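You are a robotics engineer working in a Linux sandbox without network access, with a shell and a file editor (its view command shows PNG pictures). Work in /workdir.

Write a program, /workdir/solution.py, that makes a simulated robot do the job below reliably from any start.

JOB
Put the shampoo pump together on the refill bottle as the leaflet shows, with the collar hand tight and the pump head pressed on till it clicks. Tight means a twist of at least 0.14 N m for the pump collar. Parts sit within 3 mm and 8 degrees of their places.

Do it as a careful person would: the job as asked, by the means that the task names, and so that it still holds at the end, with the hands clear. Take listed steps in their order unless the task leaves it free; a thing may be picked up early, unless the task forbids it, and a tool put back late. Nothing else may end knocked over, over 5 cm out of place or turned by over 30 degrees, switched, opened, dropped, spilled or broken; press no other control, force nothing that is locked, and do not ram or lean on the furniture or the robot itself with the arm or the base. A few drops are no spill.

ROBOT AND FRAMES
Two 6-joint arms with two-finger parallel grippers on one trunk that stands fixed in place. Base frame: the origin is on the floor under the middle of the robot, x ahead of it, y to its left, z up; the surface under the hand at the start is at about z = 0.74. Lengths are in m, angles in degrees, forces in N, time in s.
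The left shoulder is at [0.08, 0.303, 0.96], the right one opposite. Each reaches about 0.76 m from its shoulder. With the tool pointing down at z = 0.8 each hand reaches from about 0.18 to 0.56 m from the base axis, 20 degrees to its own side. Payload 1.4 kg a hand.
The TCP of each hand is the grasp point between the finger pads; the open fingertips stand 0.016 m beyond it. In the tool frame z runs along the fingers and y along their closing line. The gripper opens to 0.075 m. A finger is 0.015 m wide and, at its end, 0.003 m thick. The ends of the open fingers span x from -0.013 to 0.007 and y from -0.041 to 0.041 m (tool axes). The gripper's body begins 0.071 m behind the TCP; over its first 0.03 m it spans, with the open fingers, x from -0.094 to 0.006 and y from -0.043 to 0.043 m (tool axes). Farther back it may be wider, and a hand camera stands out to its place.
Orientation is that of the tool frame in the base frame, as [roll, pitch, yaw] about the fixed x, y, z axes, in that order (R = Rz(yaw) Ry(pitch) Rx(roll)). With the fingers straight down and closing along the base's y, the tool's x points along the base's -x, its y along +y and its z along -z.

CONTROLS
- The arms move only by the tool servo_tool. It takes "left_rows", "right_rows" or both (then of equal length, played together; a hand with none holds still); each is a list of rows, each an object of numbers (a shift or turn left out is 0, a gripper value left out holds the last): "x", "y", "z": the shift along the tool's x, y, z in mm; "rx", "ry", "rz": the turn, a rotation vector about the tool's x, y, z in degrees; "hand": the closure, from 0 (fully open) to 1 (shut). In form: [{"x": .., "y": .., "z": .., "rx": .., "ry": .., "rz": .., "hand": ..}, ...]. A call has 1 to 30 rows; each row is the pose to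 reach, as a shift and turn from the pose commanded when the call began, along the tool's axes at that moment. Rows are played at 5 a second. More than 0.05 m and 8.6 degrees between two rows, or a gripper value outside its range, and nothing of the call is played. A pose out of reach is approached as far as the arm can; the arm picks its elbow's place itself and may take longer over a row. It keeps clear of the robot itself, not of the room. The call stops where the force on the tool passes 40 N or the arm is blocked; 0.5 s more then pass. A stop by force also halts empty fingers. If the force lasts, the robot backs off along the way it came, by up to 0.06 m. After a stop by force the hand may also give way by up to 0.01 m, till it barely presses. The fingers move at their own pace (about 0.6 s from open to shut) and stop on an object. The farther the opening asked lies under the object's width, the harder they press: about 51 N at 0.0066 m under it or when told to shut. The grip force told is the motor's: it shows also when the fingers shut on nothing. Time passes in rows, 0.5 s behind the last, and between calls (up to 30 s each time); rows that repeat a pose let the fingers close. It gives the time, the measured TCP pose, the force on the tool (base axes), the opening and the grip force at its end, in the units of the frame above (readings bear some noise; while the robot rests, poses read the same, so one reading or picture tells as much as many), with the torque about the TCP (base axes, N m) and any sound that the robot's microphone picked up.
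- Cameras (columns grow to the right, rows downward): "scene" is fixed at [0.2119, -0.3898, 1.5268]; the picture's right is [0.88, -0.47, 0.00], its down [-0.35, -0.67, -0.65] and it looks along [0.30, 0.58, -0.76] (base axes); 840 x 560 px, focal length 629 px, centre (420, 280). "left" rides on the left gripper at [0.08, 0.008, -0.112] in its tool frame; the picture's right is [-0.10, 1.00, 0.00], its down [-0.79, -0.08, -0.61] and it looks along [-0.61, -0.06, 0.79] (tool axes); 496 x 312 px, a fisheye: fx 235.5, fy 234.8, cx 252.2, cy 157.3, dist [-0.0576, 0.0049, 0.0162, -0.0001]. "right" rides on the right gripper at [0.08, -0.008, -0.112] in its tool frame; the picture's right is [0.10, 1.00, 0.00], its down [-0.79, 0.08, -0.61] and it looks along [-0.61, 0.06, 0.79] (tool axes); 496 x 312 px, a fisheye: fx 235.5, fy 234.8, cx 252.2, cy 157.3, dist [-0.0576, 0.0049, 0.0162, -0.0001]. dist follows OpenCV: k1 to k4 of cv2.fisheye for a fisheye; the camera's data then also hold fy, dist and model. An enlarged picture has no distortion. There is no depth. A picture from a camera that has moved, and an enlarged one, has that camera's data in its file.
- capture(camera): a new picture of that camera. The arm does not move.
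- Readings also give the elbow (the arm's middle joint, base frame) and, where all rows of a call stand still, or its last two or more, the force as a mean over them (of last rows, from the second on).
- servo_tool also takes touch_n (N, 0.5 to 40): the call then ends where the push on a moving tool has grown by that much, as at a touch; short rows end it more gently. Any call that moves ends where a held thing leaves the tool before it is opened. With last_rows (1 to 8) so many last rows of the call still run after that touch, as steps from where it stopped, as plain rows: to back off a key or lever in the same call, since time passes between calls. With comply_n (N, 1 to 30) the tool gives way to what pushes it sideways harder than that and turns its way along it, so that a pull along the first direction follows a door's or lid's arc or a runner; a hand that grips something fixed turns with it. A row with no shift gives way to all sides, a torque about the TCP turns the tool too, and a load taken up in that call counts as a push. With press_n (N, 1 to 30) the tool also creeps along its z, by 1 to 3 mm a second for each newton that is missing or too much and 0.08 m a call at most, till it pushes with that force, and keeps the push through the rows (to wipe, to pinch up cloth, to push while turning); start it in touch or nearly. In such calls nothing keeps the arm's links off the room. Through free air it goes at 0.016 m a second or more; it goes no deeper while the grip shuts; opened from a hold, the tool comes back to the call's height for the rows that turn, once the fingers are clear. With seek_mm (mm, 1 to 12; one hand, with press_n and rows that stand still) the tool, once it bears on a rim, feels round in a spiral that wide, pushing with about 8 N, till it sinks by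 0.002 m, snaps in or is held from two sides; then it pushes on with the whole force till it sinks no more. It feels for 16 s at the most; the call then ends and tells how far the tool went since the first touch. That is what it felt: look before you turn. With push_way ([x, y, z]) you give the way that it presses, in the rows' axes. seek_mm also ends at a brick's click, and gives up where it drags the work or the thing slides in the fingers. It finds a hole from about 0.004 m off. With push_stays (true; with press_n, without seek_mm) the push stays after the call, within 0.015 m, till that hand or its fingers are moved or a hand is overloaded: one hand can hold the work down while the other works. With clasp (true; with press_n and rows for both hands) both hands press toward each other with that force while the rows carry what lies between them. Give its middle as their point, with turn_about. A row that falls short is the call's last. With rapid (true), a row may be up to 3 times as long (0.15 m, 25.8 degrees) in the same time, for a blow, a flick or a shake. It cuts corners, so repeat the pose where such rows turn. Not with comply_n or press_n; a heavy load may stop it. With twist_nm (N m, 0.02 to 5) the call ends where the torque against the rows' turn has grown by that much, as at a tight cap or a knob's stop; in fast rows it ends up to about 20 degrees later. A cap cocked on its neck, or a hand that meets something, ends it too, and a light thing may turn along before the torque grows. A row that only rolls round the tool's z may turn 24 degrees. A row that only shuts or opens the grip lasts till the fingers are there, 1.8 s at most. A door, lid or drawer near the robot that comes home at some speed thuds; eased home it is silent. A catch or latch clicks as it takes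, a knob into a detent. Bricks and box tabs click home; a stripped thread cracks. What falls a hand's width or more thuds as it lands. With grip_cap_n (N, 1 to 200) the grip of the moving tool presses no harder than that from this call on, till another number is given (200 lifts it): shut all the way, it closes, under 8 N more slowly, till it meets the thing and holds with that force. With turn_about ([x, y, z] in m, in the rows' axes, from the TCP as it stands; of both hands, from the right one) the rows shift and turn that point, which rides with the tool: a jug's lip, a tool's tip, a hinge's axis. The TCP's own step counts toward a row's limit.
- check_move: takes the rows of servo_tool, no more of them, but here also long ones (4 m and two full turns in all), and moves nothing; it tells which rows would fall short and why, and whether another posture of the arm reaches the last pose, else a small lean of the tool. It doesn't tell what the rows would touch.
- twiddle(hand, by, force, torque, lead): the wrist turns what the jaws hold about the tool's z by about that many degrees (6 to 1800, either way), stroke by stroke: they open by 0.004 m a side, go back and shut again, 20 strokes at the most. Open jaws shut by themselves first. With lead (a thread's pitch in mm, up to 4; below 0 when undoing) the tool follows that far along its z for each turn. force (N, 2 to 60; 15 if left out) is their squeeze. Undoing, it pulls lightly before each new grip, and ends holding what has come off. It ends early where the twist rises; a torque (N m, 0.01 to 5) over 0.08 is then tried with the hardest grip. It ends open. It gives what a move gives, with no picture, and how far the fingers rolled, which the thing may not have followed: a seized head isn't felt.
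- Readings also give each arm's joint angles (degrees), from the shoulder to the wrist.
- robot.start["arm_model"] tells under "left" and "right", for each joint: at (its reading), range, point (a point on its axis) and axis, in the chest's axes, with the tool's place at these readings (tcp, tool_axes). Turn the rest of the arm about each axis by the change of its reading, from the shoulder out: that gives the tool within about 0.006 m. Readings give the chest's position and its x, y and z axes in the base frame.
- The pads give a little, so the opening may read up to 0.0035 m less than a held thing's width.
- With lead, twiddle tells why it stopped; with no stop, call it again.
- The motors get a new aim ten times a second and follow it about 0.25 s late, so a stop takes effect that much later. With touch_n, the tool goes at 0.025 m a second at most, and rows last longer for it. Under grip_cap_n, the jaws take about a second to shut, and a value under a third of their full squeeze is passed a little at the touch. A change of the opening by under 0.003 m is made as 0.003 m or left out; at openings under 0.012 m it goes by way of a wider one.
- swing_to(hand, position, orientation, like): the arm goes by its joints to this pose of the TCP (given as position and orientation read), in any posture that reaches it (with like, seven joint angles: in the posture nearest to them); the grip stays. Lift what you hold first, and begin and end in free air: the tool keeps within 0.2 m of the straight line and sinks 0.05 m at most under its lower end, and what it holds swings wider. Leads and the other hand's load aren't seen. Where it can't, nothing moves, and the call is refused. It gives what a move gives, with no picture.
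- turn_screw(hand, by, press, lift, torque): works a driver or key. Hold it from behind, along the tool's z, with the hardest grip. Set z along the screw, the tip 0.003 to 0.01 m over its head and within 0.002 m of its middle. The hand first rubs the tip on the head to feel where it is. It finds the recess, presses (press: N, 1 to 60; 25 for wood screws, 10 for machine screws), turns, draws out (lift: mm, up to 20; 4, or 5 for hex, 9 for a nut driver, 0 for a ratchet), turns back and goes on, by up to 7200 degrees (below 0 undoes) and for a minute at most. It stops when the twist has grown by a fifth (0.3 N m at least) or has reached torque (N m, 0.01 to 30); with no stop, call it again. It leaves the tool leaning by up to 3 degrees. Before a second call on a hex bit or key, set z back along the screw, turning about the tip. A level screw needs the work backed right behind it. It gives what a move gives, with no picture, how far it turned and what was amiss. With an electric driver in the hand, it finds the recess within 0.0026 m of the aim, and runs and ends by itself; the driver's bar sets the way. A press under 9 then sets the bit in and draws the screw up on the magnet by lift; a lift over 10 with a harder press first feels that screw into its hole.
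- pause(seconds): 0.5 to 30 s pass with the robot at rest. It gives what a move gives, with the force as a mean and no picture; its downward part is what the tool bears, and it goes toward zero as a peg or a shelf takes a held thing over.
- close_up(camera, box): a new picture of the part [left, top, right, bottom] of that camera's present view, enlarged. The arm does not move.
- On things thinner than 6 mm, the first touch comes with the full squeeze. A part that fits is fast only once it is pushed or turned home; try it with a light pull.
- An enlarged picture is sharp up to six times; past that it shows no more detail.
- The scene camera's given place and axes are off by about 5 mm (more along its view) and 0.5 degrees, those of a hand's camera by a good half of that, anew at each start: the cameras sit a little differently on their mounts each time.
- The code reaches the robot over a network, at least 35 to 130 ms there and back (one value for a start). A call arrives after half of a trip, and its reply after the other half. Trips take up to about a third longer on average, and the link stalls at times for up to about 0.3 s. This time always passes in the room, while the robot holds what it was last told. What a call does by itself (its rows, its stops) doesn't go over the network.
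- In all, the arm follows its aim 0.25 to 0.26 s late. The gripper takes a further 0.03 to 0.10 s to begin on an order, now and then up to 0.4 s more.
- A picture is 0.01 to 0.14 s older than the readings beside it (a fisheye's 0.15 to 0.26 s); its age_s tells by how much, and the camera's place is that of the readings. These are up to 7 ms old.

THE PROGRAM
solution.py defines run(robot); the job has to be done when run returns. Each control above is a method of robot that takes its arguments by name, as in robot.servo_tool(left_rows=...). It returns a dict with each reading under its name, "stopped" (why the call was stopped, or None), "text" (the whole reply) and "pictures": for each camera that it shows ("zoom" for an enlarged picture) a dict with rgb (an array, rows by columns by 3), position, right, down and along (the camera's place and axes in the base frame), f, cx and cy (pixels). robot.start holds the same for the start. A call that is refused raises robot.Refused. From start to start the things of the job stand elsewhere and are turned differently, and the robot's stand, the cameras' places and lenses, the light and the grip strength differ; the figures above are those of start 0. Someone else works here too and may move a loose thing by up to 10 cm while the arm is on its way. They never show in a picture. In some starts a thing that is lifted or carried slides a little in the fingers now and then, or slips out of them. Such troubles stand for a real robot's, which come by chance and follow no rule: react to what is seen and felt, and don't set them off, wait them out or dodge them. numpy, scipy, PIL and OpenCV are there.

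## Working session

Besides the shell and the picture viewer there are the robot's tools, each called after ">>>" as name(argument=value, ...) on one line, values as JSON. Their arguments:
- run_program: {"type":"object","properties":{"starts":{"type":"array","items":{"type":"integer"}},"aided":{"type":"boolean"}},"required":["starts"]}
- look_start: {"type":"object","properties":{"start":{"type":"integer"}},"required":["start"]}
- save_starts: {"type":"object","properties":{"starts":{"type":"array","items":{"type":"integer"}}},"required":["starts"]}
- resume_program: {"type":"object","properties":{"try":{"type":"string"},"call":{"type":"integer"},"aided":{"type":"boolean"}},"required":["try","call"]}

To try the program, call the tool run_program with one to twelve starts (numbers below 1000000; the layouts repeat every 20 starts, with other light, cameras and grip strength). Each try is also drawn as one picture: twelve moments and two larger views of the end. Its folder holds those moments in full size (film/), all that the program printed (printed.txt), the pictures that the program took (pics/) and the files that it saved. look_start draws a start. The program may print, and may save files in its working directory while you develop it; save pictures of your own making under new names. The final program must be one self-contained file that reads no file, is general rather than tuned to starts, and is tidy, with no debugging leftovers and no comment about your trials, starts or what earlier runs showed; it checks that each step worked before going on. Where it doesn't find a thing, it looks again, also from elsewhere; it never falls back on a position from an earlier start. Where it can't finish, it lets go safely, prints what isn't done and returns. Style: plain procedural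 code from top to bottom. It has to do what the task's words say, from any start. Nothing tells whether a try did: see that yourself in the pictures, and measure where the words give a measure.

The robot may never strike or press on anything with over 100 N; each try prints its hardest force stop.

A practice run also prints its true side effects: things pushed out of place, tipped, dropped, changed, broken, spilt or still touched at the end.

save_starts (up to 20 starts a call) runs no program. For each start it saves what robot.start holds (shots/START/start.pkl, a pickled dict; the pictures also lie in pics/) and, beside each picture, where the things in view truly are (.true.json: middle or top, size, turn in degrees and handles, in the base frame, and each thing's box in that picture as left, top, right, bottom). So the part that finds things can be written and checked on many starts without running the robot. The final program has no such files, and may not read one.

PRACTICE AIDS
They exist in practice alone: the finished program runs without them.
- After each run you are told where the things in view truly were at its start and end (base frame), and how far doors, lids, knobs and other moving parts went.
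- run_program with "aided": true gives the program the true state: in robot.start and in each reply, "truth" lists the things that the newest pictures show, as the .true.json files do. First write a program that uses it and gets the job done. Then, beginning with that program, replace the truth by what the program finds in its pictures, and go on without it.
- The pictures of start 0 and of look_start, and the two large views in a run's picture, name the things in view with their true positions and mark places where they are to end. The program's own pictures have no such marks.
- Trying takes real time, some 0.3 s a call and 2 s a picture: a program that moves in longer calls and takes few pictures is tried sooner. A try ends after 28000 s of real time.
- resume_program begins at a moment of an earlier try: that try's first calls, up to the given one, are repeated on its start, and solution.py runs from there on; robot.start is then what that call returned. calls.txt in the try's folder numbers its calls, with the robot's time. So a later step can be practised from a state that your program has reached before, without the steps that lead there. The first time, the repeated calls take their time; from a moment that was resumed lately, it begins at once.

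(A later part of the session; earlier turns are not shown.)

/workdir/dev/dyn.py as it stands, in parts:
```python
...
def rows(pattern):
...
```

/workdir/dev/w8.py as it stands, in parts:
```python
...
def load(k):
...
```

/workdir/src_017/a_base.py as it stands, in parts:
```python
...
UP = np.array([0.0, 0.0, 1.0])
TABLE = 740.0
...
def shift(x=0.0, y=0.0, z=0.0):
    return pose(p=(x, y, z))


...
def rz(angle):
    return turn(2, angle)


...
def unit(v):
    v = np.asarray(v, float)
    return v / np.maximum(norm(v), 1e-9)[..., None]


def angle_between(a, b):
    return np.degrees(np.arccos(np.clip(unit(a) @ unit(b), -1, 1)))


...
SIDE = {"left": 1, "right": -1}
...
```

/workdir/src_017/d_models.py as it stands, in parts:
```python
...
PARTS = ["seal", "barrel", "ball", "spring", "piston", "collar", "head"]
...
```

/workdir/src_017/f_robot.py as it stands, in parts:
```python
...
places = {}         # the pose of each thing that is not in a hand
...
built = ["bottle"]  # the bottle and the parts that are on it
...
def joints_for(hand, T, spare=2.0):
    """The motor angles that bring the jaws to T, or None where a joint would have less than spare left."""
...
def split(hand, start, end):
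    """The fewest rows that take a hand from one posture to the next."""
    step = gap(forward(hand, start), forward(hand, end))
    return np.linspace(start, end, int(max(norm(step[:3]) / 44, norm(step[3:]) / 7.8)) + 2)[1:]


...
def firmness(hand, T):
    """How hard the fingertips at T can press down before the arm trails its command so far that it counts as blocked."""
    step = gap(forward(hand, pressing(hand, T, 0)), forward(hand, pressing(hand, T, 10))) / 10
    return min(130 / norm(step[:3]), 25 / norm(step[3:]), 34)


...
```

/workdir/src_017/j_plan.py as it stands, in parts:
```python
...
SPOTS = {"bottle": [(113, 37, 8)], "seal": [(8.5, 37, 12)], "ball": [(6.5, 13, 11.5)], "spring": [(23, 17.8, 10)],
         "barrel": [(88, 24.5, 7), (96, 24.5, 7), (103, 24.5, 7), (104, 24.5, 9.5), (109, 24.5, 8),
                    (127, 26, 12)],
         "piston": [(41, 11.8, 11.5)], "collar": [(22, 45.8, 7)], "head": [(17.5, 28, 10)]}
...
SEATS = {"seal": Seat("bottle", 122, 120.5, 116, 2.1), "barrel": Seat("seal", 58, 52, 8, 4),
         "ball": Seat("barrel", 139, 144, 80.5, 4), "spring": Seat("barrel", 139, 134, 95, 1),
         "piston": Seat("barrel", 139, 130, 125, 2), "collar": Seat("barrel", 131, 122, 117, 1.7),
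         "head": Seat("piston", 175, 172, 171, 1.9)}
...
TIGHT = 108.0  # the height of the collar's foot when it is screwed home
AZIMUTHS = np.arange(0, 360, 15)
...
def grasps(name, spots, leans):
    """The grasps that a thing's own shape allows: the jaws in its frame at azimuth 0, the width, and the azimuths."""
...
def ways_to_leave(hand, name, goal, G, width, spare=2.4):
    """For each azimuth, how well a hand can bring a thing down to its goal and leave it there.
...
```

```bash
cd /workdir; for s in 60 61 62 63 65 66 67 69 70 73 76 79; do echo "== $s"; awk '/CHECKPOINT tighten/{f=1} f' runs/017_start$s/log.txt | grep -E -B2 -m1 " press " | cut -c1-200;  awk '/CHECKPOINT tighten/{f=1} f' runs/017_start$s/log.txt | grep -E "lowered|TRUTH head" | tail -n 40 | grep -A1 lowered | tail -2 | cut -c1-200; awk '/CHECKPOINT tighten/{f=1} f' runs/017_start$s/log.txt | grep -E "TRUTH (piston|bottle|head)" | tail -3 | cut -c1-160; done; cat src/d_models.py
```

```text
== 60
541 862s    TRUTH head [374. -26. 925.] tilt 2 yaw -102.00 z [172. 198.] age 0 
541 862s    TRUTH bottle [376. -11. 801.] tilt 0 yaw -102.00 z [  0. 122.] age 0 err [0.43 0.6  2.2 ] tilt 0.00 
543 866s press 6.00 169.63 [1.00, 1.40, 9.30] 26.50 
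541 862s   lowered to <[ -0.9   1.9 173.4] z[-0.   -0.02  1.  ] y-0> off [ 0.42 -0.36] [0.00, 0.80, 3.10]
541 862s    TRUTH head [374. -26. 925.] tilt 2 yaw -102.00 z [172. 198.] age 0 
617 1054s    TRUTH head [372. -26. 917.] tilt 0 yaw -103.00 z [165. 189.] age 0 err [1.16 2.25 1.17] tilt 1.00 
617 1054s    TRUTH piston [376. -11. 890.] tilt 0 yaw -52.00 z [125. 175.] age 0 err [0.34 2.77 1.04] tilt 1.70 
617 1054s    TRUTH bottle [376. -11. 801.] tilt 0 yaw -102.00 z [  0. 122.] age 0 err [-0.03  2.8   1.06] tilt 0.00 
== 61
615 980s    TRUTH head [385. -12. 925.] tilt 0 yaw -68.00 z [173. 198.] age 0 
615 980s    TRUTH bottle [378.   2. 801.] tilt 0 yaw -67.00 z [  0. 122.] age 0 err [1.71 1.16 0.67] tilt 0.00 
617 983s press 6.00 168.46 [3.40, 1.30, 10.70] 26.70 
615 980s   lowered to <[ -0.5   1.7 172.9] z[-0. -0.  1.] y0> off [0.17 0.12] [-1.90, -2.90, 1.90]
615 980s    TRUTH head [385. -12. 925.] tilt 0 yaw -68.00 z [173. 198.] age 0 
633 998s    TRUTH head [385. -12. 917.] tilt 0 yaw -68.00 z [165. 189.] age 0 err [2.74 0.65 0.82] tilt 0.46 
633 998s    TRUTH piston [379.   2. 890.] tilt 0 yaw -137.00 z [125. 175.] age 0 err [2.03 1.2  1.21] tilt 0.72 
633 998s    TRUTH bottle [378.   2. 801.] tilt 0 yaw -67.00 z [  0. 122.] age 0 err [2.28 0.86 1.21] tilt 0.00 
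== 62
615 1151s    TRUTH head [375.  -7. 925.] tilt 3 yaw -102.00 z [172. 199.] age 0 
615 1151s    TRUTH bottle [377.   8. 801.] tilt 0 yaw -101.00 z [  0. 122.] age 0 err [ 3.03 -0.53  2.82] tilt 0.00 
617 1154s press 6.00 170.26 [-1.90, -0.20, 6.50] 26.60 
615 1151s   lowered to <[ -1.6   1.5 174.1] z[ 0.01 -0.01  1.  ] y-1> off [0.16 0.17] [0.30, 0.70, 2.90]
615 1151s    TRUTH head [375.  -7. 925.] tilt 3 yaw -102.00 z [172. 199.] age 0 
634 1171s    TRUTH head [375.  -7. 918.] tilt 4 yaw -101.00 z [164. 192.] age 0 err [ 3.44 -0.93  4.33] tilt 5.21 
634 1171s    TRUTH piston [378.   8. 890.] tilt 0 yaw 2.00 z [125. 175.] age 0 err [ 2.34 -0.76  3.56] tilt 0.84 
634 1171s    TRUTH bottle [377.   8. 801.] tilt 0 yaw -101.00 z [  0. 122.] age 0 err [ 2.78 -0.88  3.56] tilt 0.00 
== 63
522 954s    TRUTH head [376. -12. 926.] tilt 1 yaw -71.00 z [173. 198.] age 0 
522 954s    TRUTH bottle [371.   4. 801.] tilt 0 yaw -75.00 z [  0. 122.] age 0 err [1.93 0.24 1.67] tilt 0.00 
524 958s press 6.00 170.03 [-3.20, 1.20, 6.60] 26.50 
522 954s   lowered to <[  1.4   0.5 173.7] z[-0.01 -0.02  1.  ] y0> off [ 0.61 -0.14] [-2.00, 0.10, 1.50]
522 954s    TRUTH head [376. -12. 926.] tilt 1 yaw -71.00 z [173. 198.] age 0 
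540 974s    TRUTH head [377. -12. 917.] tilt 1 yaw -70.00 z [164. 189.] age 0 err [ 1.43 -1.18  2.41] tilt 1.17 
540 974s    TRUTH piston [372.   4. 890.] tilt 1 yaw 92.00 z [125. 175.] age 0 err [ 0.75 -1.37  2.35] tilt 1.67 
540 974s    TRUTH bottle [371.   4. 801.] tilt 0 yaw -75.00 z [  0. 122.] age 0 err [ 1.05 -0.68  2.36] tilt 0.00 
== 65
827 1352s    TRUTH head [390. -17. 925.] tilt 3 yaw -78.00 z [172. 199.] age 0 
827 1352s    TRUTH bottle [385.  -2. 801.] tilt 0 yaw -77.00 z [  0. 122.] age 0 err [0.91 0.65 0.63] tilt 0.00 
829 1356s press 6.00 170.30 [1.30, 0.90, 8.80] 26.50 
827 1352s   lowered to <[ -0.7   2.1 173.9] z[ 0.   -0.01  1.  ] y-0> off [-0.03 -0.77] [-3.20, -0.80, 1.10]
827 1352s    TRUTH head [390. -17. 925.] tilt 3 yaw -78.00 z [172. 199.] age 0 
851 1379s    TRUTH head [389. -18. 916.] tilt 3 yaw -77.00 z [163. 190.] age 0 err [ 3.86 -0.97  6.86] tilt 0.73 
851 1379s    TRUTH piston [386.  -2. 890.] tilt 0 yaw 55.00 z [125. 175.] age 0 err [-0.92 -0.8   5.79] tilt 2.24 
851 1379s    TRUTH bottle [385.  -2. 801.] tilt 0 yaw -77.00 z [  0. 122.] age 0 err [ 3.31 -0.96  5.81] tilt 0.00 
== 66
516 887s    TRUTH head [382. -10. 925.] tilt 2 yaw -106.00 z [172. 199.] age 0 
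516 887s    TRUTH bottle [388.   6. 801.] tilt 0 yaw -106.00 z [  0. 122.] age 0 err [ 0.03 -2.07  1.11] tilt 0.00 
518 891s press 6.00 168.71 [0.90, -0.20, 9.10] 26.90 
516 887s   lowered to <[  0.6   0.1 173.6] z[-0.01  0.02  1.  ] y1> off [0.44 0.08] [-3.20, 0.60, 1.20]
516 887s    TRUTH head [382. -10. 925.] tilt 2 yaw -106.00 z [172. 199.] age 0 
539 912s    TRUTH head [384.  -9. 917.] tilt 4 yaw -107.00 z [163. 191.] age 0 err [ 2.56 -0.93  3.01] tilt 4.37 
539 912s    TRUTH piston [388.   6. 890.] tilt 0 yaw 175.00 z [125. 175.] age 0 err [ 2.43 -0.38  2.64] tilt 0.40 
539 912s    TRUTH bottle [388.   6. 801.] tilt 0 yaw -106.00 z [  0. 122.] age 0 err [ 1.78 -0.41  2.64] tilt 0.00 
== 67
550 985s    TRUTH head [375. -16. 925.] tilt 3 yaw -108.00 z [171. 198.] age 0 
550 985s    TRUTH bottle [380.  -2. 801.] tilt 0 yaw -109.00 z [  0. 122.] age 0 err [-1.89 -0.61  0.09] tilt 0.00 
552 989s press 6.00 169.29 [1.80, 1.80, 9.40] 26.90 
550 985s   lowered to <[ -1.7   0.2 173.2] z[ 0.   -0.01  1.  ] y0> off [ 0.36 -0.43] [-2.00, -1.40, 1.60]
550 985s    TRUTH head [375. -16. 925.] tilt 3 yaw -108.00 z [171. 198.] age 0 
570 1007s    TRUTH head [375. -16. 917.] tilt 4 yaw -108.00 z [163. 190.] age 0 err [-2.96  0.49  0.61] tilt 3.18 
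570 1007s    TRUTH piston [380.  -1. 890.] tilt 0 yaw -118.00 z [125. 175.] age 0 err [-2.34  0.5   0.46] tilt 1.13 
570 1007s    TRUTH bottle [380.  -2. 801.] tilt 0 yaw -109.00 z [  0. 122.] age 0 err [-2.93  1.06  0.46] tilt 0.00 
== 69
621 988s    TRUTH head [393. -14. 926.] tilt 1 yaw -106.00 z [174. 198.] age 0 
621 988s    TRUTH bottle [398.   0. 801.] tilt 0 yaw -104.00 z [  0. 122.] age 0 err [0.88 1.08 2.38] tilt 0.00 
623 991s press 6.00 169.11 [-1.90, -1.00, 7.20] 27.20 
621 988s   lowered to <[ -1.3   0.2 173.5] z[-0.01 -0.01  1.  ] y-0> off [0.27 0.24] [-4.80, -3.50, -0.60]
621 988s    TRUTH head [393. -14. 926.] tilt 1 yaw -106.00 z [174. 198.] age 0 
672 1102s    TRUTH bottle [398.   1. 801.] tilt 0 yaw -104.00 z [  0. 122.] age 0 err [ 2.65 -1.93  1.91] tilt 0.00 
779 1380s    TRUTH bottle [398.   1. 801.] tilt 0 yaw -104.00 z [  0. 122.] age 0 err [-0.61  0.23  3.18] tilt 0.00 
793 1417s    TRUTH bottle [398.   1. 801.] tilt 0 yaw -104.00 z [  0. 122.] age 0 err [-0.61  0.23  3.18] tilt 0.00 
== 70
522 846s    TRUTH head [398.  -2. 925.] tilt 4 yaw -56.00 z [171. 199.] age 0 
522 846s    TRUTH bottle [389.  11. 801.] tilt 0 yaw -54.00 z [  0. 122.] age 0 err [-1.03 -1.32  0.22] tilt 0.00 
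524 849s press 6.00 167.78 [2.80, 3.20, 10.60] 27.30 
522 846s   lowered to <[ -0.4   1.5 173.8] z[0.   0.01 1.  ] y-1> off [0.89 0.05] [-0.80, -2.40, 0.20]
522 846s    TRUTH head [398.  -2. 925.] tilt 4 yaw -56.00 z [171. 199.] age 0 
540 864s    TRUTH head [398.  -2. 918.] tilt 5 yaw -55.00 z [164. 192.] age 0 err [-1.44 -1.96  2.36] tilt 5.20 
540 864s    TRUTH piston [388.  11. 890.] tilt 1 yaw 137.00 z [125. 175.] age 0 err [-1.27 -0.32  2.11] tilt 1.22 
540 864s    TRUTH bottle [388.  11. 801.] tilt 0 yaw -54.00 z [  0. 122.] age 0 err [-1.86 -2.44  2.12] tilt 0.00 
== 73
526 894s    TRUTH head [400.  -9. 925.] tilt 3 yaw -75.00 z [172. 199.] age 0 
526 894s    TRUTH bottle [396.   5. 801.] tilt 0 yaw -75.00 z [  0. 122.] age 0 err [ 3.23 -0.82  0.02] tilt 0.00 
528 897s press 6.00 169.66 [-2.40, -4.20, 6.60] 26.90 
526 894s   lowered to <[ -1.3   1.1 173.8] z[0.01 0.   1.  ] y0> off [-0.22 -0.51] [-3.50, -3.10, 0.80]
526 894s    TRUTH head [400.  -9. 925.] tilt 3 yaw -75.00 z [172. 199.] age 0 
550 917s    TRUTH head [400. -11. 917.] tilt 2 yaw -75.00 z [164. 190.] age 0 err [2.89 0.92 1.82] tilt 1.16 
550 917s    TRUTH piston [396.   5. 890.] tilt 0 yaw -48.00 z [125. 175.] age 0 err [2.15 0.58 1.58] tilt 0.85 
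550 917s    TRUTH bottle [396.   5. 801.] tilt 0 yaw -75.00 z [  0. 122.] age 0 err [1.34 0.63 1.58] tilt 0.00 
== 76
548 882s    TRUTH head [399. -11. 925.] tilt 3 yaw -85.00 z [171. 198.] age 0 
548 882s    TRUTH bottle [398.   6. 801.] tilt 0 yaw -85.00 z [  0. 122.] age 0 err [-0.82  2.78  0.17] tilt 0.00 
550 885s press 6.00 169.97 [-0.80, -0.20, 6.40] 26.90 
548 882s   lowered to <[  1.    0.  173.3] z[-0.   -0.02  1.  ] y0> off [ 0.25 -0.54] [-1.90, -1.50, 1.10]
548 882s    TRUTH head [399. -11. 925.] tilt 3 yaw -85.00 z [171. 198.] age 0 
565 898s    TRUTH head [399.  -9. 917.] tilt 1 yaw -86.00 z [164. 189.] age 0 err [1.45 5.21 5.27] tilt 2.21 
565 898s    TRUTH piston [398.   7. 890.] tilt 0 yaw -5.00 z [125. 175.] age 0 err [0.23 5.16 4.93] tilt 1.34 
565 898s    TRUTH bottle [398.   7. 801.] tilt 0 yaw -85.00 z [  0. 122.] age 0 err [0.92 4.59 4.94] tilt 0.00 
== 79
514 874s    TRUTH head [400. -17. 925.] tilt 1 yaw -59.00 z [173. 198.] age 0 
514 874s    TRUTH bottle [391.  -2. 801.] tilt 0 yaw -60.00 z [  0. 122.] age 0 err [ 0.09 -0.6   1.41] tilt 0.00 
516 877s press 6.00 169.87 [-1.30, -0.10, 8.20] 27.20 
514 874s   lowered to <[  1.2   0.4 173.4] z[-0.01 -0.    1.  ] y0> off [ 0.68 -0.79] [-0.10, -0.40, 0.60]
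514 874s    TRUTH head [400. -17. 925.] tilt 1 yaw -59.00 z [173. 198.] age 0 
536 896s    TRUTH head [400. -16. 917.] tilt 1 yaw -60.00 z [164. 190.] age 0 err [-1.67  1.25  0.87] tilt 1.03 
536 896s    TRUTH piston [392.  -2. 890.] tilt 0 yaw -64.00 z [125. 175.] age 0 err [-1.72  0.2   0.98] tilt 0.30 
536 896s    TRUTH bottle [391.  -2. 801.] tilt 0 yaw -60.00 z [  0. 122.] age 0 err [-1.75  1.05  0.98] tilt 0.00 


# ---------------------------------------------------------------- the things and the grippers

def sphere(radius, height):
    return [(radius * np.sin(a * RAD) * (a < 180), height - radius * np.cos(a * RAD)) for a in range(0, 181, 20)]


# Each body stands on z = 0 the way up that it is built in. The nozzle, and the bottle's label turned by 90, face x.
VALVE_BOARD = [box((-85, -75, 0), (85, 75, 8)), box((-15.5, 25, 7), (15.5, 56, 80))]
PLUNGER_BOARD = [box((-80, -75, 0), (80, 75, 8))]
BODIES = {
    "bottle": solid("amber", [(0, 0), (26.5, 0), (28.6, 2.5), (28.6, 83), (26.3, 92), (18.6, 102.3), (18.6, 122),
                              (16.3, 122), (16.3, 3), (0, 3)], spacing=2.5, slop=0.8),
    "seal": solid("red", [(12.7, 0), (14.2, 0), (15.6, 1.4), (15.6, 6), (18.5, 6), (18.5, 11), (13.7, 11),
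                          (12.7, 10)]),
    "barrel": solid("white", [(0, 0), (2.4, 0), (3.5, 1), (3.5, 69), (9, 69), (12.25, 74), (12.25, 119), (18.3, 119),
                              (18.3, 123), (13, 123), (13, 131), (11, 131), (9.9, 129.8), (9.9, 75), (0, 75)]),
    "ball": solid("black", sphere(6.5, 6.5)),
    "spring": solid("white", [(0, 0), (8.9, 0), (8.9, 29.8), (0, 29.8)], wiry=True),
    "piston": solid("blue", [(0, 0), (7.8, 0), (9, 1.2), (9, 11), (8, 11.7), (5.9, 11.7), (5.9, 48.5), (4.5, 50),
                             (0, 50)]),
    "collar": solid("black", [(20, 0), (22.9, 0), (22.9, 30.5), (22, 33.3), (21, 35.5), (6.6, 35.5), (6.6, 32.3),
                              (20, 32.3)]),
    "head": solid("black", [(6.2, 0), (10.4, 0), (10.4, 12.4), (14, 12.4), (14, 21.8), (12, 24), (0, 24), (0, 12),
                            (6.2, 12)], [box((12, -4, 14), (46, 4, 21)), box((39.5, -2.2, 8), (44, 2.2, 15))]),
    "valve board": solid("pine", blocks=VALVE_BOARD + [stud(6, 7, 16, 56, 32), stud(11.5, 7, 12, -51, -39)], spacing=8),
    "plunger board": solid("pine", blocks=PLUNGER_BOARD + [stud(6, 7, 16, -22, -42), stud(15, 7, 16, -43, 40)],
                           spacing=8),
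}
for thing in BODIES.values():
    thing["skin"] = skin(np.vstack(thing["pieces"]), 7)
# What a camera makes out of a lying thing. Of the mirror-bright ball, that is the patch where it reflects the room.
LOOKS = {**BODIES, "spring": dict(BODIES["spring"], slop=0.7), "ball": solid("grey", sphere(4.6, 8.9), spacing=1),
         "valve board": solid("pine", blocks=VALVE_BOARD, spacing=5),
         "plunger board": solid("pine", blocks=PLUNGER_BOARD, spacing=5)}
POST = solid("pine", blocks=VALVE_BOARD[1:], spacing=8)
PARTS = ["seal", "barrel", "ball", "spring", "piston", "collar", "head"]
BOARDS = ["valve board", "plunger board"]
LABEL = 71.0  # how far the label reaches round the bottle to either side of its middle
DECK = solid("black", blocks=[box((-80, -415, TABLE), (162, 415, 893))], spacing=100)  # what the arms stand on
WALL = solid("white", blocks=[box((-200, 565, TABLE), (1000, 700, 1600))], spacing=300)  # seen from between the boards

OPEN = 75.0
# A finger's cross-sections in the tool frame: z, x from and to, thickness.
SECTIONS = [(15.5, -4.2, 4.4, 0.8), (14, -5.4, 6.1, 2.5), (-0.5, -18.3, 6.1, 5.1), (-12.5, -31, 6, 7.4),
            (-32.5, -51, 9.5, 13), (-48, -80, 13, 22), (-53, -94, 15, 27), (-64, -94, 15, 27)]


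def finger_blocks(side):
    cuts = [[(x, side * y, z) for x in (low, high) for y in (0, thick)] for z, low, high, thick in SECTIONS]
    return [np.array(sum(cuts[a:b], []), float) for a, b in ((0, 3), (2, 4), (3, 5), (4, 6), (5, 8))]


CUBE = np.array([15.5, 23, 15.5])
PALM_BLOCKS = [box((-94, -45, -88), (8, 45, -62)), stud(31, -170, -86, -44, 0), box((-96, -25, -122), (-70, 25, -86))]
CAMERA_BLOCKS = [box((-20, -14, -130), (78, 14, -114)), at(shift(87, 0, -121.5) @ ry(-37.5), box(-CUBE, CUBE))]
PALM = solid("black", blocks=PALM_BLOCKS, spacing=20)
CAMERA = solid("black", blocks=CAMERA_BLOCKS, spacing=20)
FINGERS = {side: solid("black", blocks=finger_blocks(side), spacing=6) for side in (-1, 1)}
FINGERTIPS = {side: solid("black", blocks=finger_blocks(side)[:2], spacing=0.6) for side in (-1, 1)}
for fingertip in FINGERTIPS.values():
    fingertip["edges"] = fingertip["edges"][fingertip["edges"][:, 0, 2] > -5]
PALM_SKIN = np.vstack([skin(block, 14) for block in PALM_BLOCKS + CAMERA_BLOCKS])
FINGER_SKIN = np.vstack([skin(block, spacing) for block, spacing in zip(finger_blocks(1), (3, 5, 7, 10, 12))])
TIPS = shift(z=12)
```

```bash
cd /workdir; cat dev/lib.py; cat > dev/w9.py <<'E'
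from w8 import *
k=int(sys.argv[1]);truth=load(k)
for x in (380,):
  for yaw in (-105,-80,-55):
    goal=shift(x,0,TABLE)@rz(yaw);places['bottle']=goal;built[:]=['bottle']
    for name in PARTS[:-1]: places[name]=goal@shift(z=SEATS[name].height if name!='collar' else TIGHT);built.append(name)
    G0=goal@shift(z=171);rows=[]
    for (G,w,allowed),hand in itertools.product(grasps('head',SPOTS['head'],range(0,61,10)),SIDE):
        there=ways_to_leave(hand,'head',G0,G,w)
        for a,v,ok in zip(AZIMUTHS,there,allowed):
            if ok and v>-50:
                T=G0@rz(a)@G;q=joints_for(hand,T)
                rows.append((v,hand[0],round(angle_between(G[:3,2],-UP)),a,q.round(),firmness(hand,T)))
    print('yaw',yaw)
    for r in sorted(rows,key=lambda r:-r[0])[:22]: print('  %.1f'%r[0],*r[1:5],'f%.0f'%r[5])
E
cd dev; python3 w9.py 5; awk '$1>=737' ../runs/017_start65/log.txt | grep -E "lowered|PROBLEM|TRUTH head" | cut -c1-220 | head -20
```

```text
import glob,pickle,sys,os,time
for f in sorted(glob.glob('/workdir/src/*.py')): exec(compile(open(f).read(),f,'exec'))
np.set_printoptions(precision=2,suppress=True,linewidth=200)
VERB='-v' in sys.argv
def fmt(a):
    if isinstance(a,np.ndarray) and a.shape==(4,4): return '<%s z%s>'%(a[:3,3].round(1),a[:3,2].round(2))
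    if isinstance(a,(tuple,list)): return '['+' '.join(map(fmt,a))+']'
    if isinstance(a,dict): return '{'+', '.join(f'{k}: {fmt(v)}' for k,v in a.items())+'}'
    return '%.2f'%a if isinstance(a,float) else str(a)
def log(*a):
    if VERB: print(*map(fmt,a))
def sheet(ims,name='/workdir/pics/v.png',cols=4,size=400):
    ims=[cv2.resize(i,(size,size),interpolation=cv2.INTER_AREA) for i in ims]
    while len(ims)%cols: ims.append(np.zeros_like(ims[0]))
    cv2.imwrite(name,np.vstack([np.hstack(ims[i:i+cols]) for i in range(0,len(ims),cols)])[...,::-1])
def dump(*a): pass
def overlay(view,things,cam=None,others=()):
    v=dict(view,T=view['T'] if cam is None else cam);im=cv2.resize(view['rgb'],None,fx=2,fy=2,interpolation=cv2.INTER_CUBIC)
    for body,T in things:
        p,t,a,free=visible_edges(v,body,T,[*view['hands'],*others,*[(b,U,0) for b,U in things if U is not T]])
        for u,f in zip(project(v,p),free): cv2.circle(im,tuple((u*2+.5).round().astype(int).tolist()),1,(0,255,0) if f else (255,255,0),-1)
    return im
NAMES={'bottle':'refill bottle','seal':'neck seal','barrel':'pump barrel','ball':'valve ball','spring':'pump spring','piston':'piston','collar':'pump collar','head':'pump head','valve board':'valve board','plunger board':'plunger board'}
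def load(k):
    d=pickle.load(open(f'/workdir/data/survey{k}.pkl','rb'))
    arms.clear();arms.update(d['arms']);places.clear();fixed.clear()
    for v in d['views']: v['rgb']=cv2.imdecode(v['rgb'],1);locate_view(v)
    return d
yaw -105
  7.8 l 10 165 [34. 37. 67. 74. 80. 94.] f30
  7.2 r 0 30 [ 37.  34.  69.  77.  89. 111.] f34
  7.0 l 0 180 [ 38.  35.  68.  76.  90. 113.] f32
  6.8 r 10 30 [ 33.  31.  77.  70.  80. 108.] f29
  6.6 l 20 165 [30. 37. 71. 72. 70. 90.] f28
  6.0 l 10 180 [ 35.  31.  76.  68.  80. 109.] f28
  5.5 l 30 165 [27. 38. 73. 70. 60. 86.] f26
  4.7 l 20 180 [ 31.  29.  83.  61.  70. 106.] f25
  4.5 l 40 165 [24. 40. 75. 69. 50. 82.] f24
  3.6 l 30 180 [ 27.  28.  89.  55.  60. 104.] f23
  3.5 l 50 165 [22. 44. 75. 70. 40. 77.] f23
  2.7 l 60 165 [21. 49. 74. 73. 31. 71.] f22
  2.5 l 40 180 [ 24.  28.  94.  49.  50. 102.] f21
  1.6 l 50 180 [ 22.  30.  98.  43.  40. 100.] f20
  0.9 l 60 180 [ 20.  33. 102.  36.  30. 100.] f20
yaw -80
  8.0 r 10 15 [33. 34. 71. 74. 79. 97.] f31
  7.7 l 0 150 [ 38.  36.  67.  77.  90. 108.] f32
  6.9 l 10 150 [ 34.  33.  74.  70.  80. 104.] f29
  6.7 r 20 15 [29. 34. 76. 70. 69. 94.] f28
  5.8 r 10 0 [ 33.  29.  80.  68.  80. 113.] f29
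  5.6 l 20 150 [ 31.  31.  79.  65.  70. 101.] f26
  5.5 r 30 15 [25. 35. 79. 66. 59. 90.] f26
  4.4 l 30 150 [27. 31. 84. 60. 60. 98.] f24
  4.1 r 20 0 [ 30.  26.  87.  60.  70. 110.] f25
  3.3 l 40 150 [24. 32. 88. 55. 50. 95.] f22
  2.8 r 30 0 [ 26.  25.  94.  52.  61. 108.] f22
  2.4 l 50 150 [22. 34. 91. 52. 40. 92.] f21
  1.8 r 40 0 [ 23.  25. 100.  44.  51. 107.] f21
  1.7 l 60 150 [20. 38. 93. 49. 30. 90.] f21
  1.2 r 10 225 [ 51.  37.  67.  76.  99. -94.] f32
  0.9 r 50 0 [ 21.  27. 105.  36.  41. 107.] f19
  0.2 l 10 135 [34. 39. 64. 76. 80. 89.] f31
  0.0 r 60 0 [ 19.  29. 109.  26.  31. 108.] f19
  -0.2 r 20 225 [ 55.  37.  70.  74. 109. -90.] f29
  -1.2 l 20 135 [30. 40. 66. 75. 70. 85.] f29
  -2.7 r 40 225 [ 61.  41.  73.  72. 129. -82.] f25
  -3.7 r 50 225 [ 63.  45.  73.  73. 138. -77.] f23
yaw -55
  8.9 r 10 210 [  51.   33.   73.   72.   99. -104.] f30
  8.5 r 10 0 [32. 38. 65. 78. 79. 87.] f33
  7.8 r 0 345 [ 37.  35.  68.  78.  89. 106.] f34
  7.7 r 20 195 [ 55.  40.  65.  77. 109. -85.] f30
  7.7 r 20 210 [  55.   32.   79.   67.  109. -101.] f27
  7.6 r 10 345 [ 33.  33.  74.  72.  79. 102.] f30
  7.2 r 20 0 [29. 40. 66. 77. 69. 83.] f29
  6.3 r 30 210 [ 58.  32.  83.  62. 119. -98.] f25
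  6.2 r 20 345 [29. 31. 80. 66. 69. 99.] f27
  6.2 r 30 195 [ 58.  43.  66.  77. 119. -81.] f27
  5.7 r 30 0 [26. 42. 67. 77. 60. 79.] f27
  5.1 r 40 210 [ 61.  33.  87.  58. 129. -95.] f23
  4.8 r 40 195 [ 61.  46.  66.  79. 128. -76.] f25
  4.8 r 30 345 [26. 31. 84. 62. 59. 96.] f25
  4.3 r 40 0 [23. 45. 67. 78. 50. 74.] f25
  4.1 r 50 210 [ 64.  35.  89.  55. 139. -92.] f22
  3.2 r 60 210 [ 65.  39.  91.  52. 149. -89.] f21
  -3.0 l 10 135 [ 35.  29.  79.  66.  81. 115.] f27
  -4.6 l 20 135 [ 31.  26.  87.  58.  71. 112.] f24
  -6.6 l 40 135 [ 25.  25. 100.  43.  51. 108.] f20
  -7.4 l 50 135 [ 22.  26. 105.  34.  41. 108.] f19
  -8.2 l 60 135 [ 21.  28. 110.  24.  31. 110.] f19
757 1236s   lowered to <[ -3.3   2.3 175.7] z[ 0.01 -0.01  1.  ] y-0> off [0.5  2.54] [-3.00, -2.50, 1.00]
757 1236s    TRUTH head [392. -16. 927.] tilt 4 yaw -78.00 z [173. 201.] age 0 
775 1253s   lowered to <[ -1.    0.6 174.9] z[-0.01  0.01  1.  ] y-1> off [-1.02 -0.19] [-3.40, -2.70, 1.00]
775 1253s    TRUTH head [391. -19. 926.] tilt 3 yaw -79.00 z [173. 200.] age 0 
787 1265s   lowered to <[ -1.4   1.5 175.2] z[0. 0. 1.] y-1> off [0.35 0.54] [-2.00, -1.00, 1.00]
787 1265s    TRUTH head [392. -18. 926.] tilt 3 yaw -79.00 z [173. 200.] age 0 
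788 1268s PROBLEM the head does not go in
827 1352s   lowered to <[ -0.7   2.1 173.9] z[ 0.   -0.01  1.  ] y-0> off [-0.03 -0.77] [-3.20, -0.80, 1.10]
827 1352s    TRUTH head [390. -17. 925.] tilt 3 yaw -78.00 z [172. 199.] age 0 
843 1371s    TRUTH head [389. -18. 917.] tilt 3 yaw -77.00 z [163. 191.] age 0 
846 1374s    TRUTH head [389. -17. 918.] tilt 2 yaw -77.00 z [165. 191.] age 0 
851 1379s    TRUTH head [389. -18. 916.] tilt 3 yaw -77.00 z [163. 190.] age 0 err [ 3.86 -0.97  6.86] tilt 0.73 
```

```bash
cd /workdir; cat dev/mont.py; ls runs/017_start70/ov | tail -24; python3 dev/mont.py 496 "017s70:522" "017s67:550" "017s62:615"
```

```text
import cv2,sys,glob,numpy as np
size=int(sys.argv[1]);cols=1560//size;ims=[]
for pat in sys.argv[2:]:
    r,rest=pat.split(':');r,k=r.split('s')
    for c in rest.split(','):
      for f in sorted(glob.glob(f'/workdir/runs/{int(r):03d}_start{k}/ov/{c.zfill(4) if c.isdigit() else c}*.jpg')):
        im=cv2.imread(f);h=im.shape[0]
        for i in range(im.shape[1]//h):
            t=cv2.resize(im[:,i*h:(i+1)*h],(size,size),interpolation=cv2.INTER_AREA)
            cv2.putText(t,f's{k} '+f.split('/')[-1][:-4],(3,12),0,.4,(255,255,255),1);ims.append(t)
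while len(ims)%cols: ims.append(np.zeros_like(ims[0]))
cv2.imwrite('/workdir/pics/v.png',np.vstack([np.hstack(ims[i:i+cols]) for i in range(0,len(ims),cols)]))
0461_fit_bottle_collar.jpg
0461_fit_bottle_collar.pkl
0469_fit_bottle_collar.jpg
0469_fit_bottle_collar.pkl
0477_fit_bottle_collar.jpg
0477_fit_bottle_collar.pkl
0501_fit_head.jpg
0501_fit_head.pkl
0503_fit_head.jpg
0503_fit_head.pkl
0510_fit_bottle_piston_head.jpg
0510_fit_bottle_piston_head.pkl
0513_fit_bottle_piston_head.jpg
0513_fit_bottle_piston_head.pkl
0519_fit_bottle_piston_head.jpg
0519_fit_bottle_piston_head.pkl
0522_fit_bottle_piston_head.jpg
0522_fit_bottle_piston_head.pkl
0532_fit_bottle_piston_head.jpg
0532_fit_bottle_piston_head.pkl
0535_fit_bottle_piston_head.jpg
0535_fit_bottle_piston_head.pkl
0540_fit_bottle_piston_head.jpg
0540_fit_bottle_piston_head.pkl
```

View /workdir/pics/v.png

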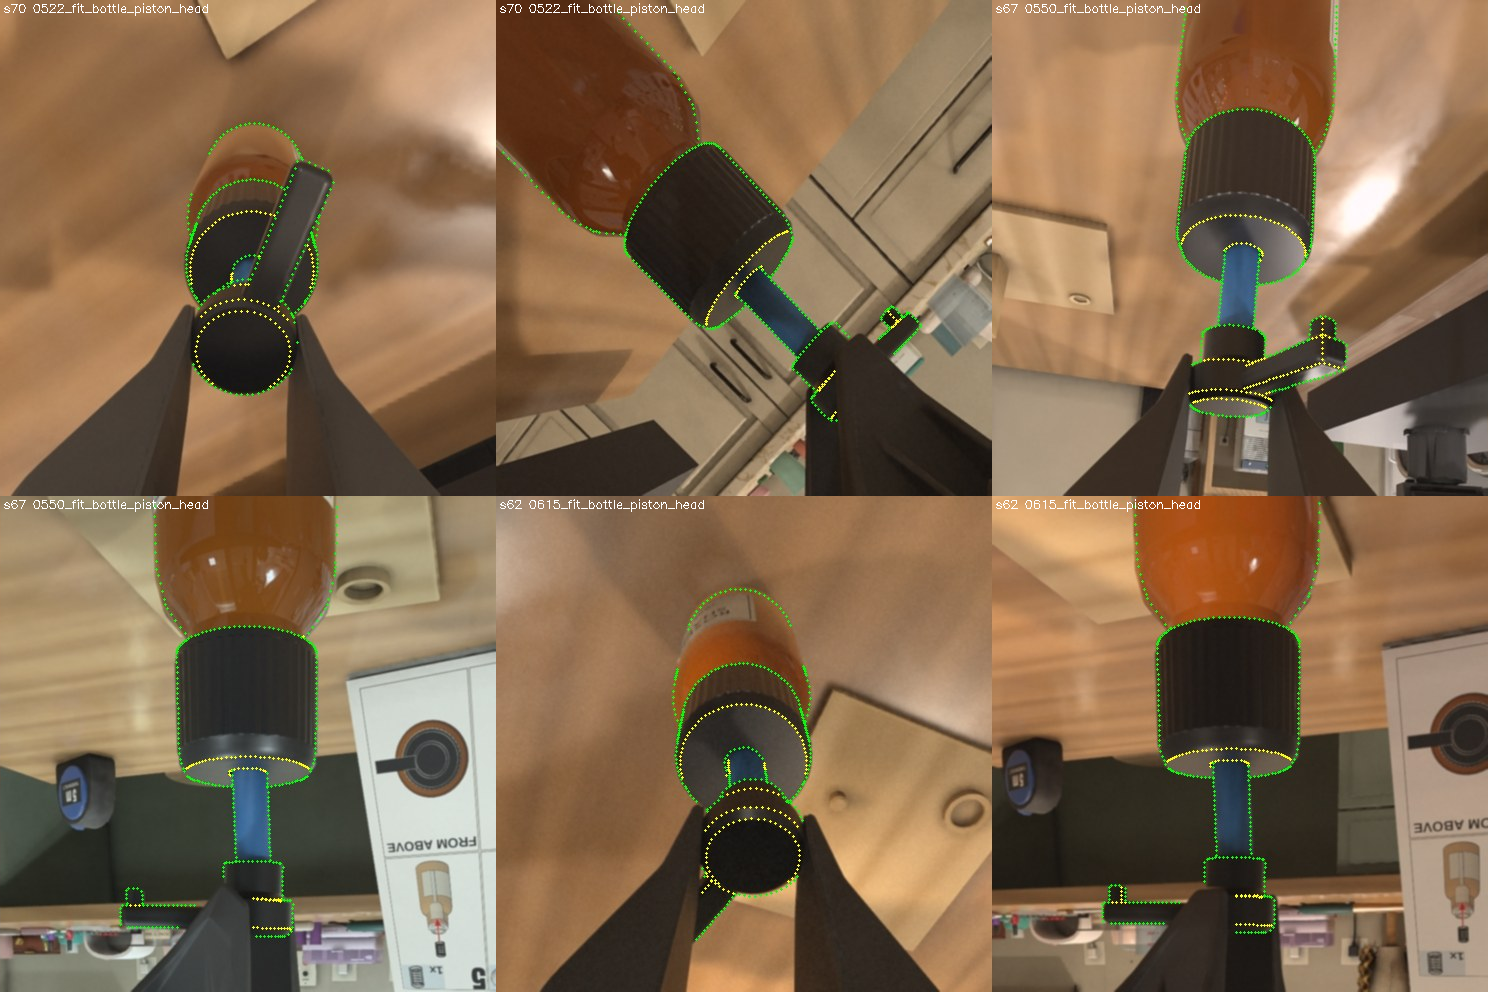

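```bash
cd /workdir/dev; cat > w10.py <<'E'
from lib import *
for s in sys.argv[1:]:
    out=[]
    for f in sorted(glob.glob(f'../runs/017_start{s}/ov/*head.pkl')):
        d=pickle.load(open(f,'rb'))
        if 'guesses' not in d: continue
        t=d['truth'].get('pump head');T=d['result'][0]['head']
        b=d['result'][0].get('bottle')
        z=T[:3,2];x=unit(T[:3,0]*[1,1,0]);y=np.cross(UP,x)
        out.append('%s t%d z%s(%d) me p%.1f r%.1f%s'%(f.split('/')[-1][1:4],t['tilt'],(np.array(t['foot_top_z'])*1e3-740).round().astype(int),round(1e3*(t['foot_top_z'][1]-t['foot_top_z'][0])),np.degrees(z@x),np.degrees(z@y),'' if t['call']>=int(f.split('/')[-1][:4])-1 else ' OLD'))
    print(s);print('   '+'\n   '.join(out[:16]))
E
python3 w10.py 70 67 62 73 76 65
```

```text
70
   501 t0 z[ 8 32](24) me p-5.5 r-1.8
   503 t0 z[ 8 32](24) me p-5.5 r-5.7
   510 t8 z[183 215](32) me p2.8 r1.9
   513 t5 z[177 205](28) me p0.5 r-0.7
   519 t4 z[178 206](28) me p-0.2 r-0.8
   522 t4 z[171 199](28) me p0.2 r0.7
   532 t3 z[164 190](26) me p0.0 r0.8
   535 t5 z[165 194](29) me p-5.8 r1.3
   540 t5 z[164 192](28) me p2.1 r4.3
67
   535 t0 z[ 8 32](24) me p-2.4 r-0.8
   537 t0 z[ 8 32](24) me p-2.0 r-0.1
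   544 t2 z[186 212](26) me p-0.4 r0.2
   547 t3 z[179 206](27) me p1.0 r-1.2
   550 t3 z[171 198](27) me p0.3 r-0.3
   562 t2 z[164 190](26) me p-0.1 r0.2
   565 t4 z[163 191](28) me p-1.0 r-3.9
   570 t4 z[163 190](27) me p-0.3 r-2.9
62
   527 t0 z[ 8 32](24) me p-5.2 r-0.6
   529 t0 z[ 8 32](24) me p-7.6 r-1.2
   581 t180 z[ 0 24](24) me p-1.3 r1.2
   583 t180 z[ 0 24](24) me p-1.5 r2.4
   589 t70 z[250 296](46) me p4.0 r-53.4
   592 t70 z[250 296](46) me p4.3 r-53.7
   594 t70 z[250 296](46) me p3.4 r-53.9
   603 t1 z[190 215](25) me p-1.2 r0.4
   606 t3 z[179 206](27) me p0.9 r-0.7
   612 t3 z[177 205](28) me p0.8 r-1.1
   615 t3 z[172 199](27) me p0.6 r-0.6
   626 t2 z[164 190](26) me p-0.1 r0.3
   629 t3 z[165 192](27) me p-4.7 r0.5
   634 t4 z[164 192](28) me p-4.2 r3.6
73
   483 t0 z[ 8 32](24) me p0.0 r1.0
   485 t0 z[ 8 32](24) me p0.9 r1.7
   492 t2 z[194 219](25) me p-2.6 r-0.6
   495 t3 z[178 205](27) me p0.2 r-1.2
   499 t3 z[178 205](27) me p-0.0 r-1.3
   502 t3 z[173 200](27) me p0.2 r-0.7
   505 t4 z[178 205](27) me p0.6 r-1.6
   511 t4 z[179 207](28) me p0.5 r-1.6
   517 t4 z[182 210](28) me p0.5 r-1.9
   523 t4 z[181 210](29) me p0.8 r-1.6
   526 t3 z[172 199](27) me p0.7 r0.0
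   539 t2 z[163 190](27) me p0.2 r0.4
   542 t3 z[166 192](26) me p-3.0 r-0.0
   545 t5 z[164 193](29) me p-4.2 r-1.2
   550 t2 z[164 190](26) me p0.3 r-0.7
76
   521 t0 z[ 8 32](24) me p-4.4 r-0.3
   523 t0 z[ 8 32](24) me p-4.4 r-0.5
   530 t5 z[189 218](29) me p1.8 r-0.7
   533 t4 z[180 208](28) me p1.2 r-1.3
   539 t4 z[178 206](28) me p1.5 r-1.8
   545 t3 z[179 206](27) me p0.8 r-1.5
   548 t3 z[171 198](27) me p-0.0 r-1.0
   557 t2 z[165 192](27) me p-0.4 r-1.1
   560 t0 z[168 192](24) me p-2.6 r-2.2
   565 t1 z[164 189](25) me p-0.5 r0.6
65
   530 t0 z[ 8 32](24) me p-0.5 r0.8
   532 t0 z[ 8 32](24) me p-0.8 r1.9
   540 t3 z[187 213](26) me p-2.1 r-0.5
   543 t4 z[176 205](29) me p1.9 r-1.1
   549 t4 z[176 205](29) me p2.0 r-1.5
   555 t4 z[177 205](28) me p1.4 r-1.8
   558 t4 z[173 200](27) me p1.4 r-1.9
   561 t4 z[174 202](28) me p1.6 r-2.1
   564 t2 z[182 208](26) me p0.5 r-1.4
   567 t1 z[174 199](25) me p0.1 r-0.5
   570 t1 z[178 203](25) me p-0.1 r-0.4
   575 t2 z[180 206](26) me p0.7 r-0.8
   578 t1 z[173 198](25) me p0.9 r0.3
   581 t2 z[176 202](26) me p1.0 r0.0
   587 t1 z[179 204](25) me p-0.2 r1.9
   590 t3 z[179 205](26) me p0.4 r-1.5
```

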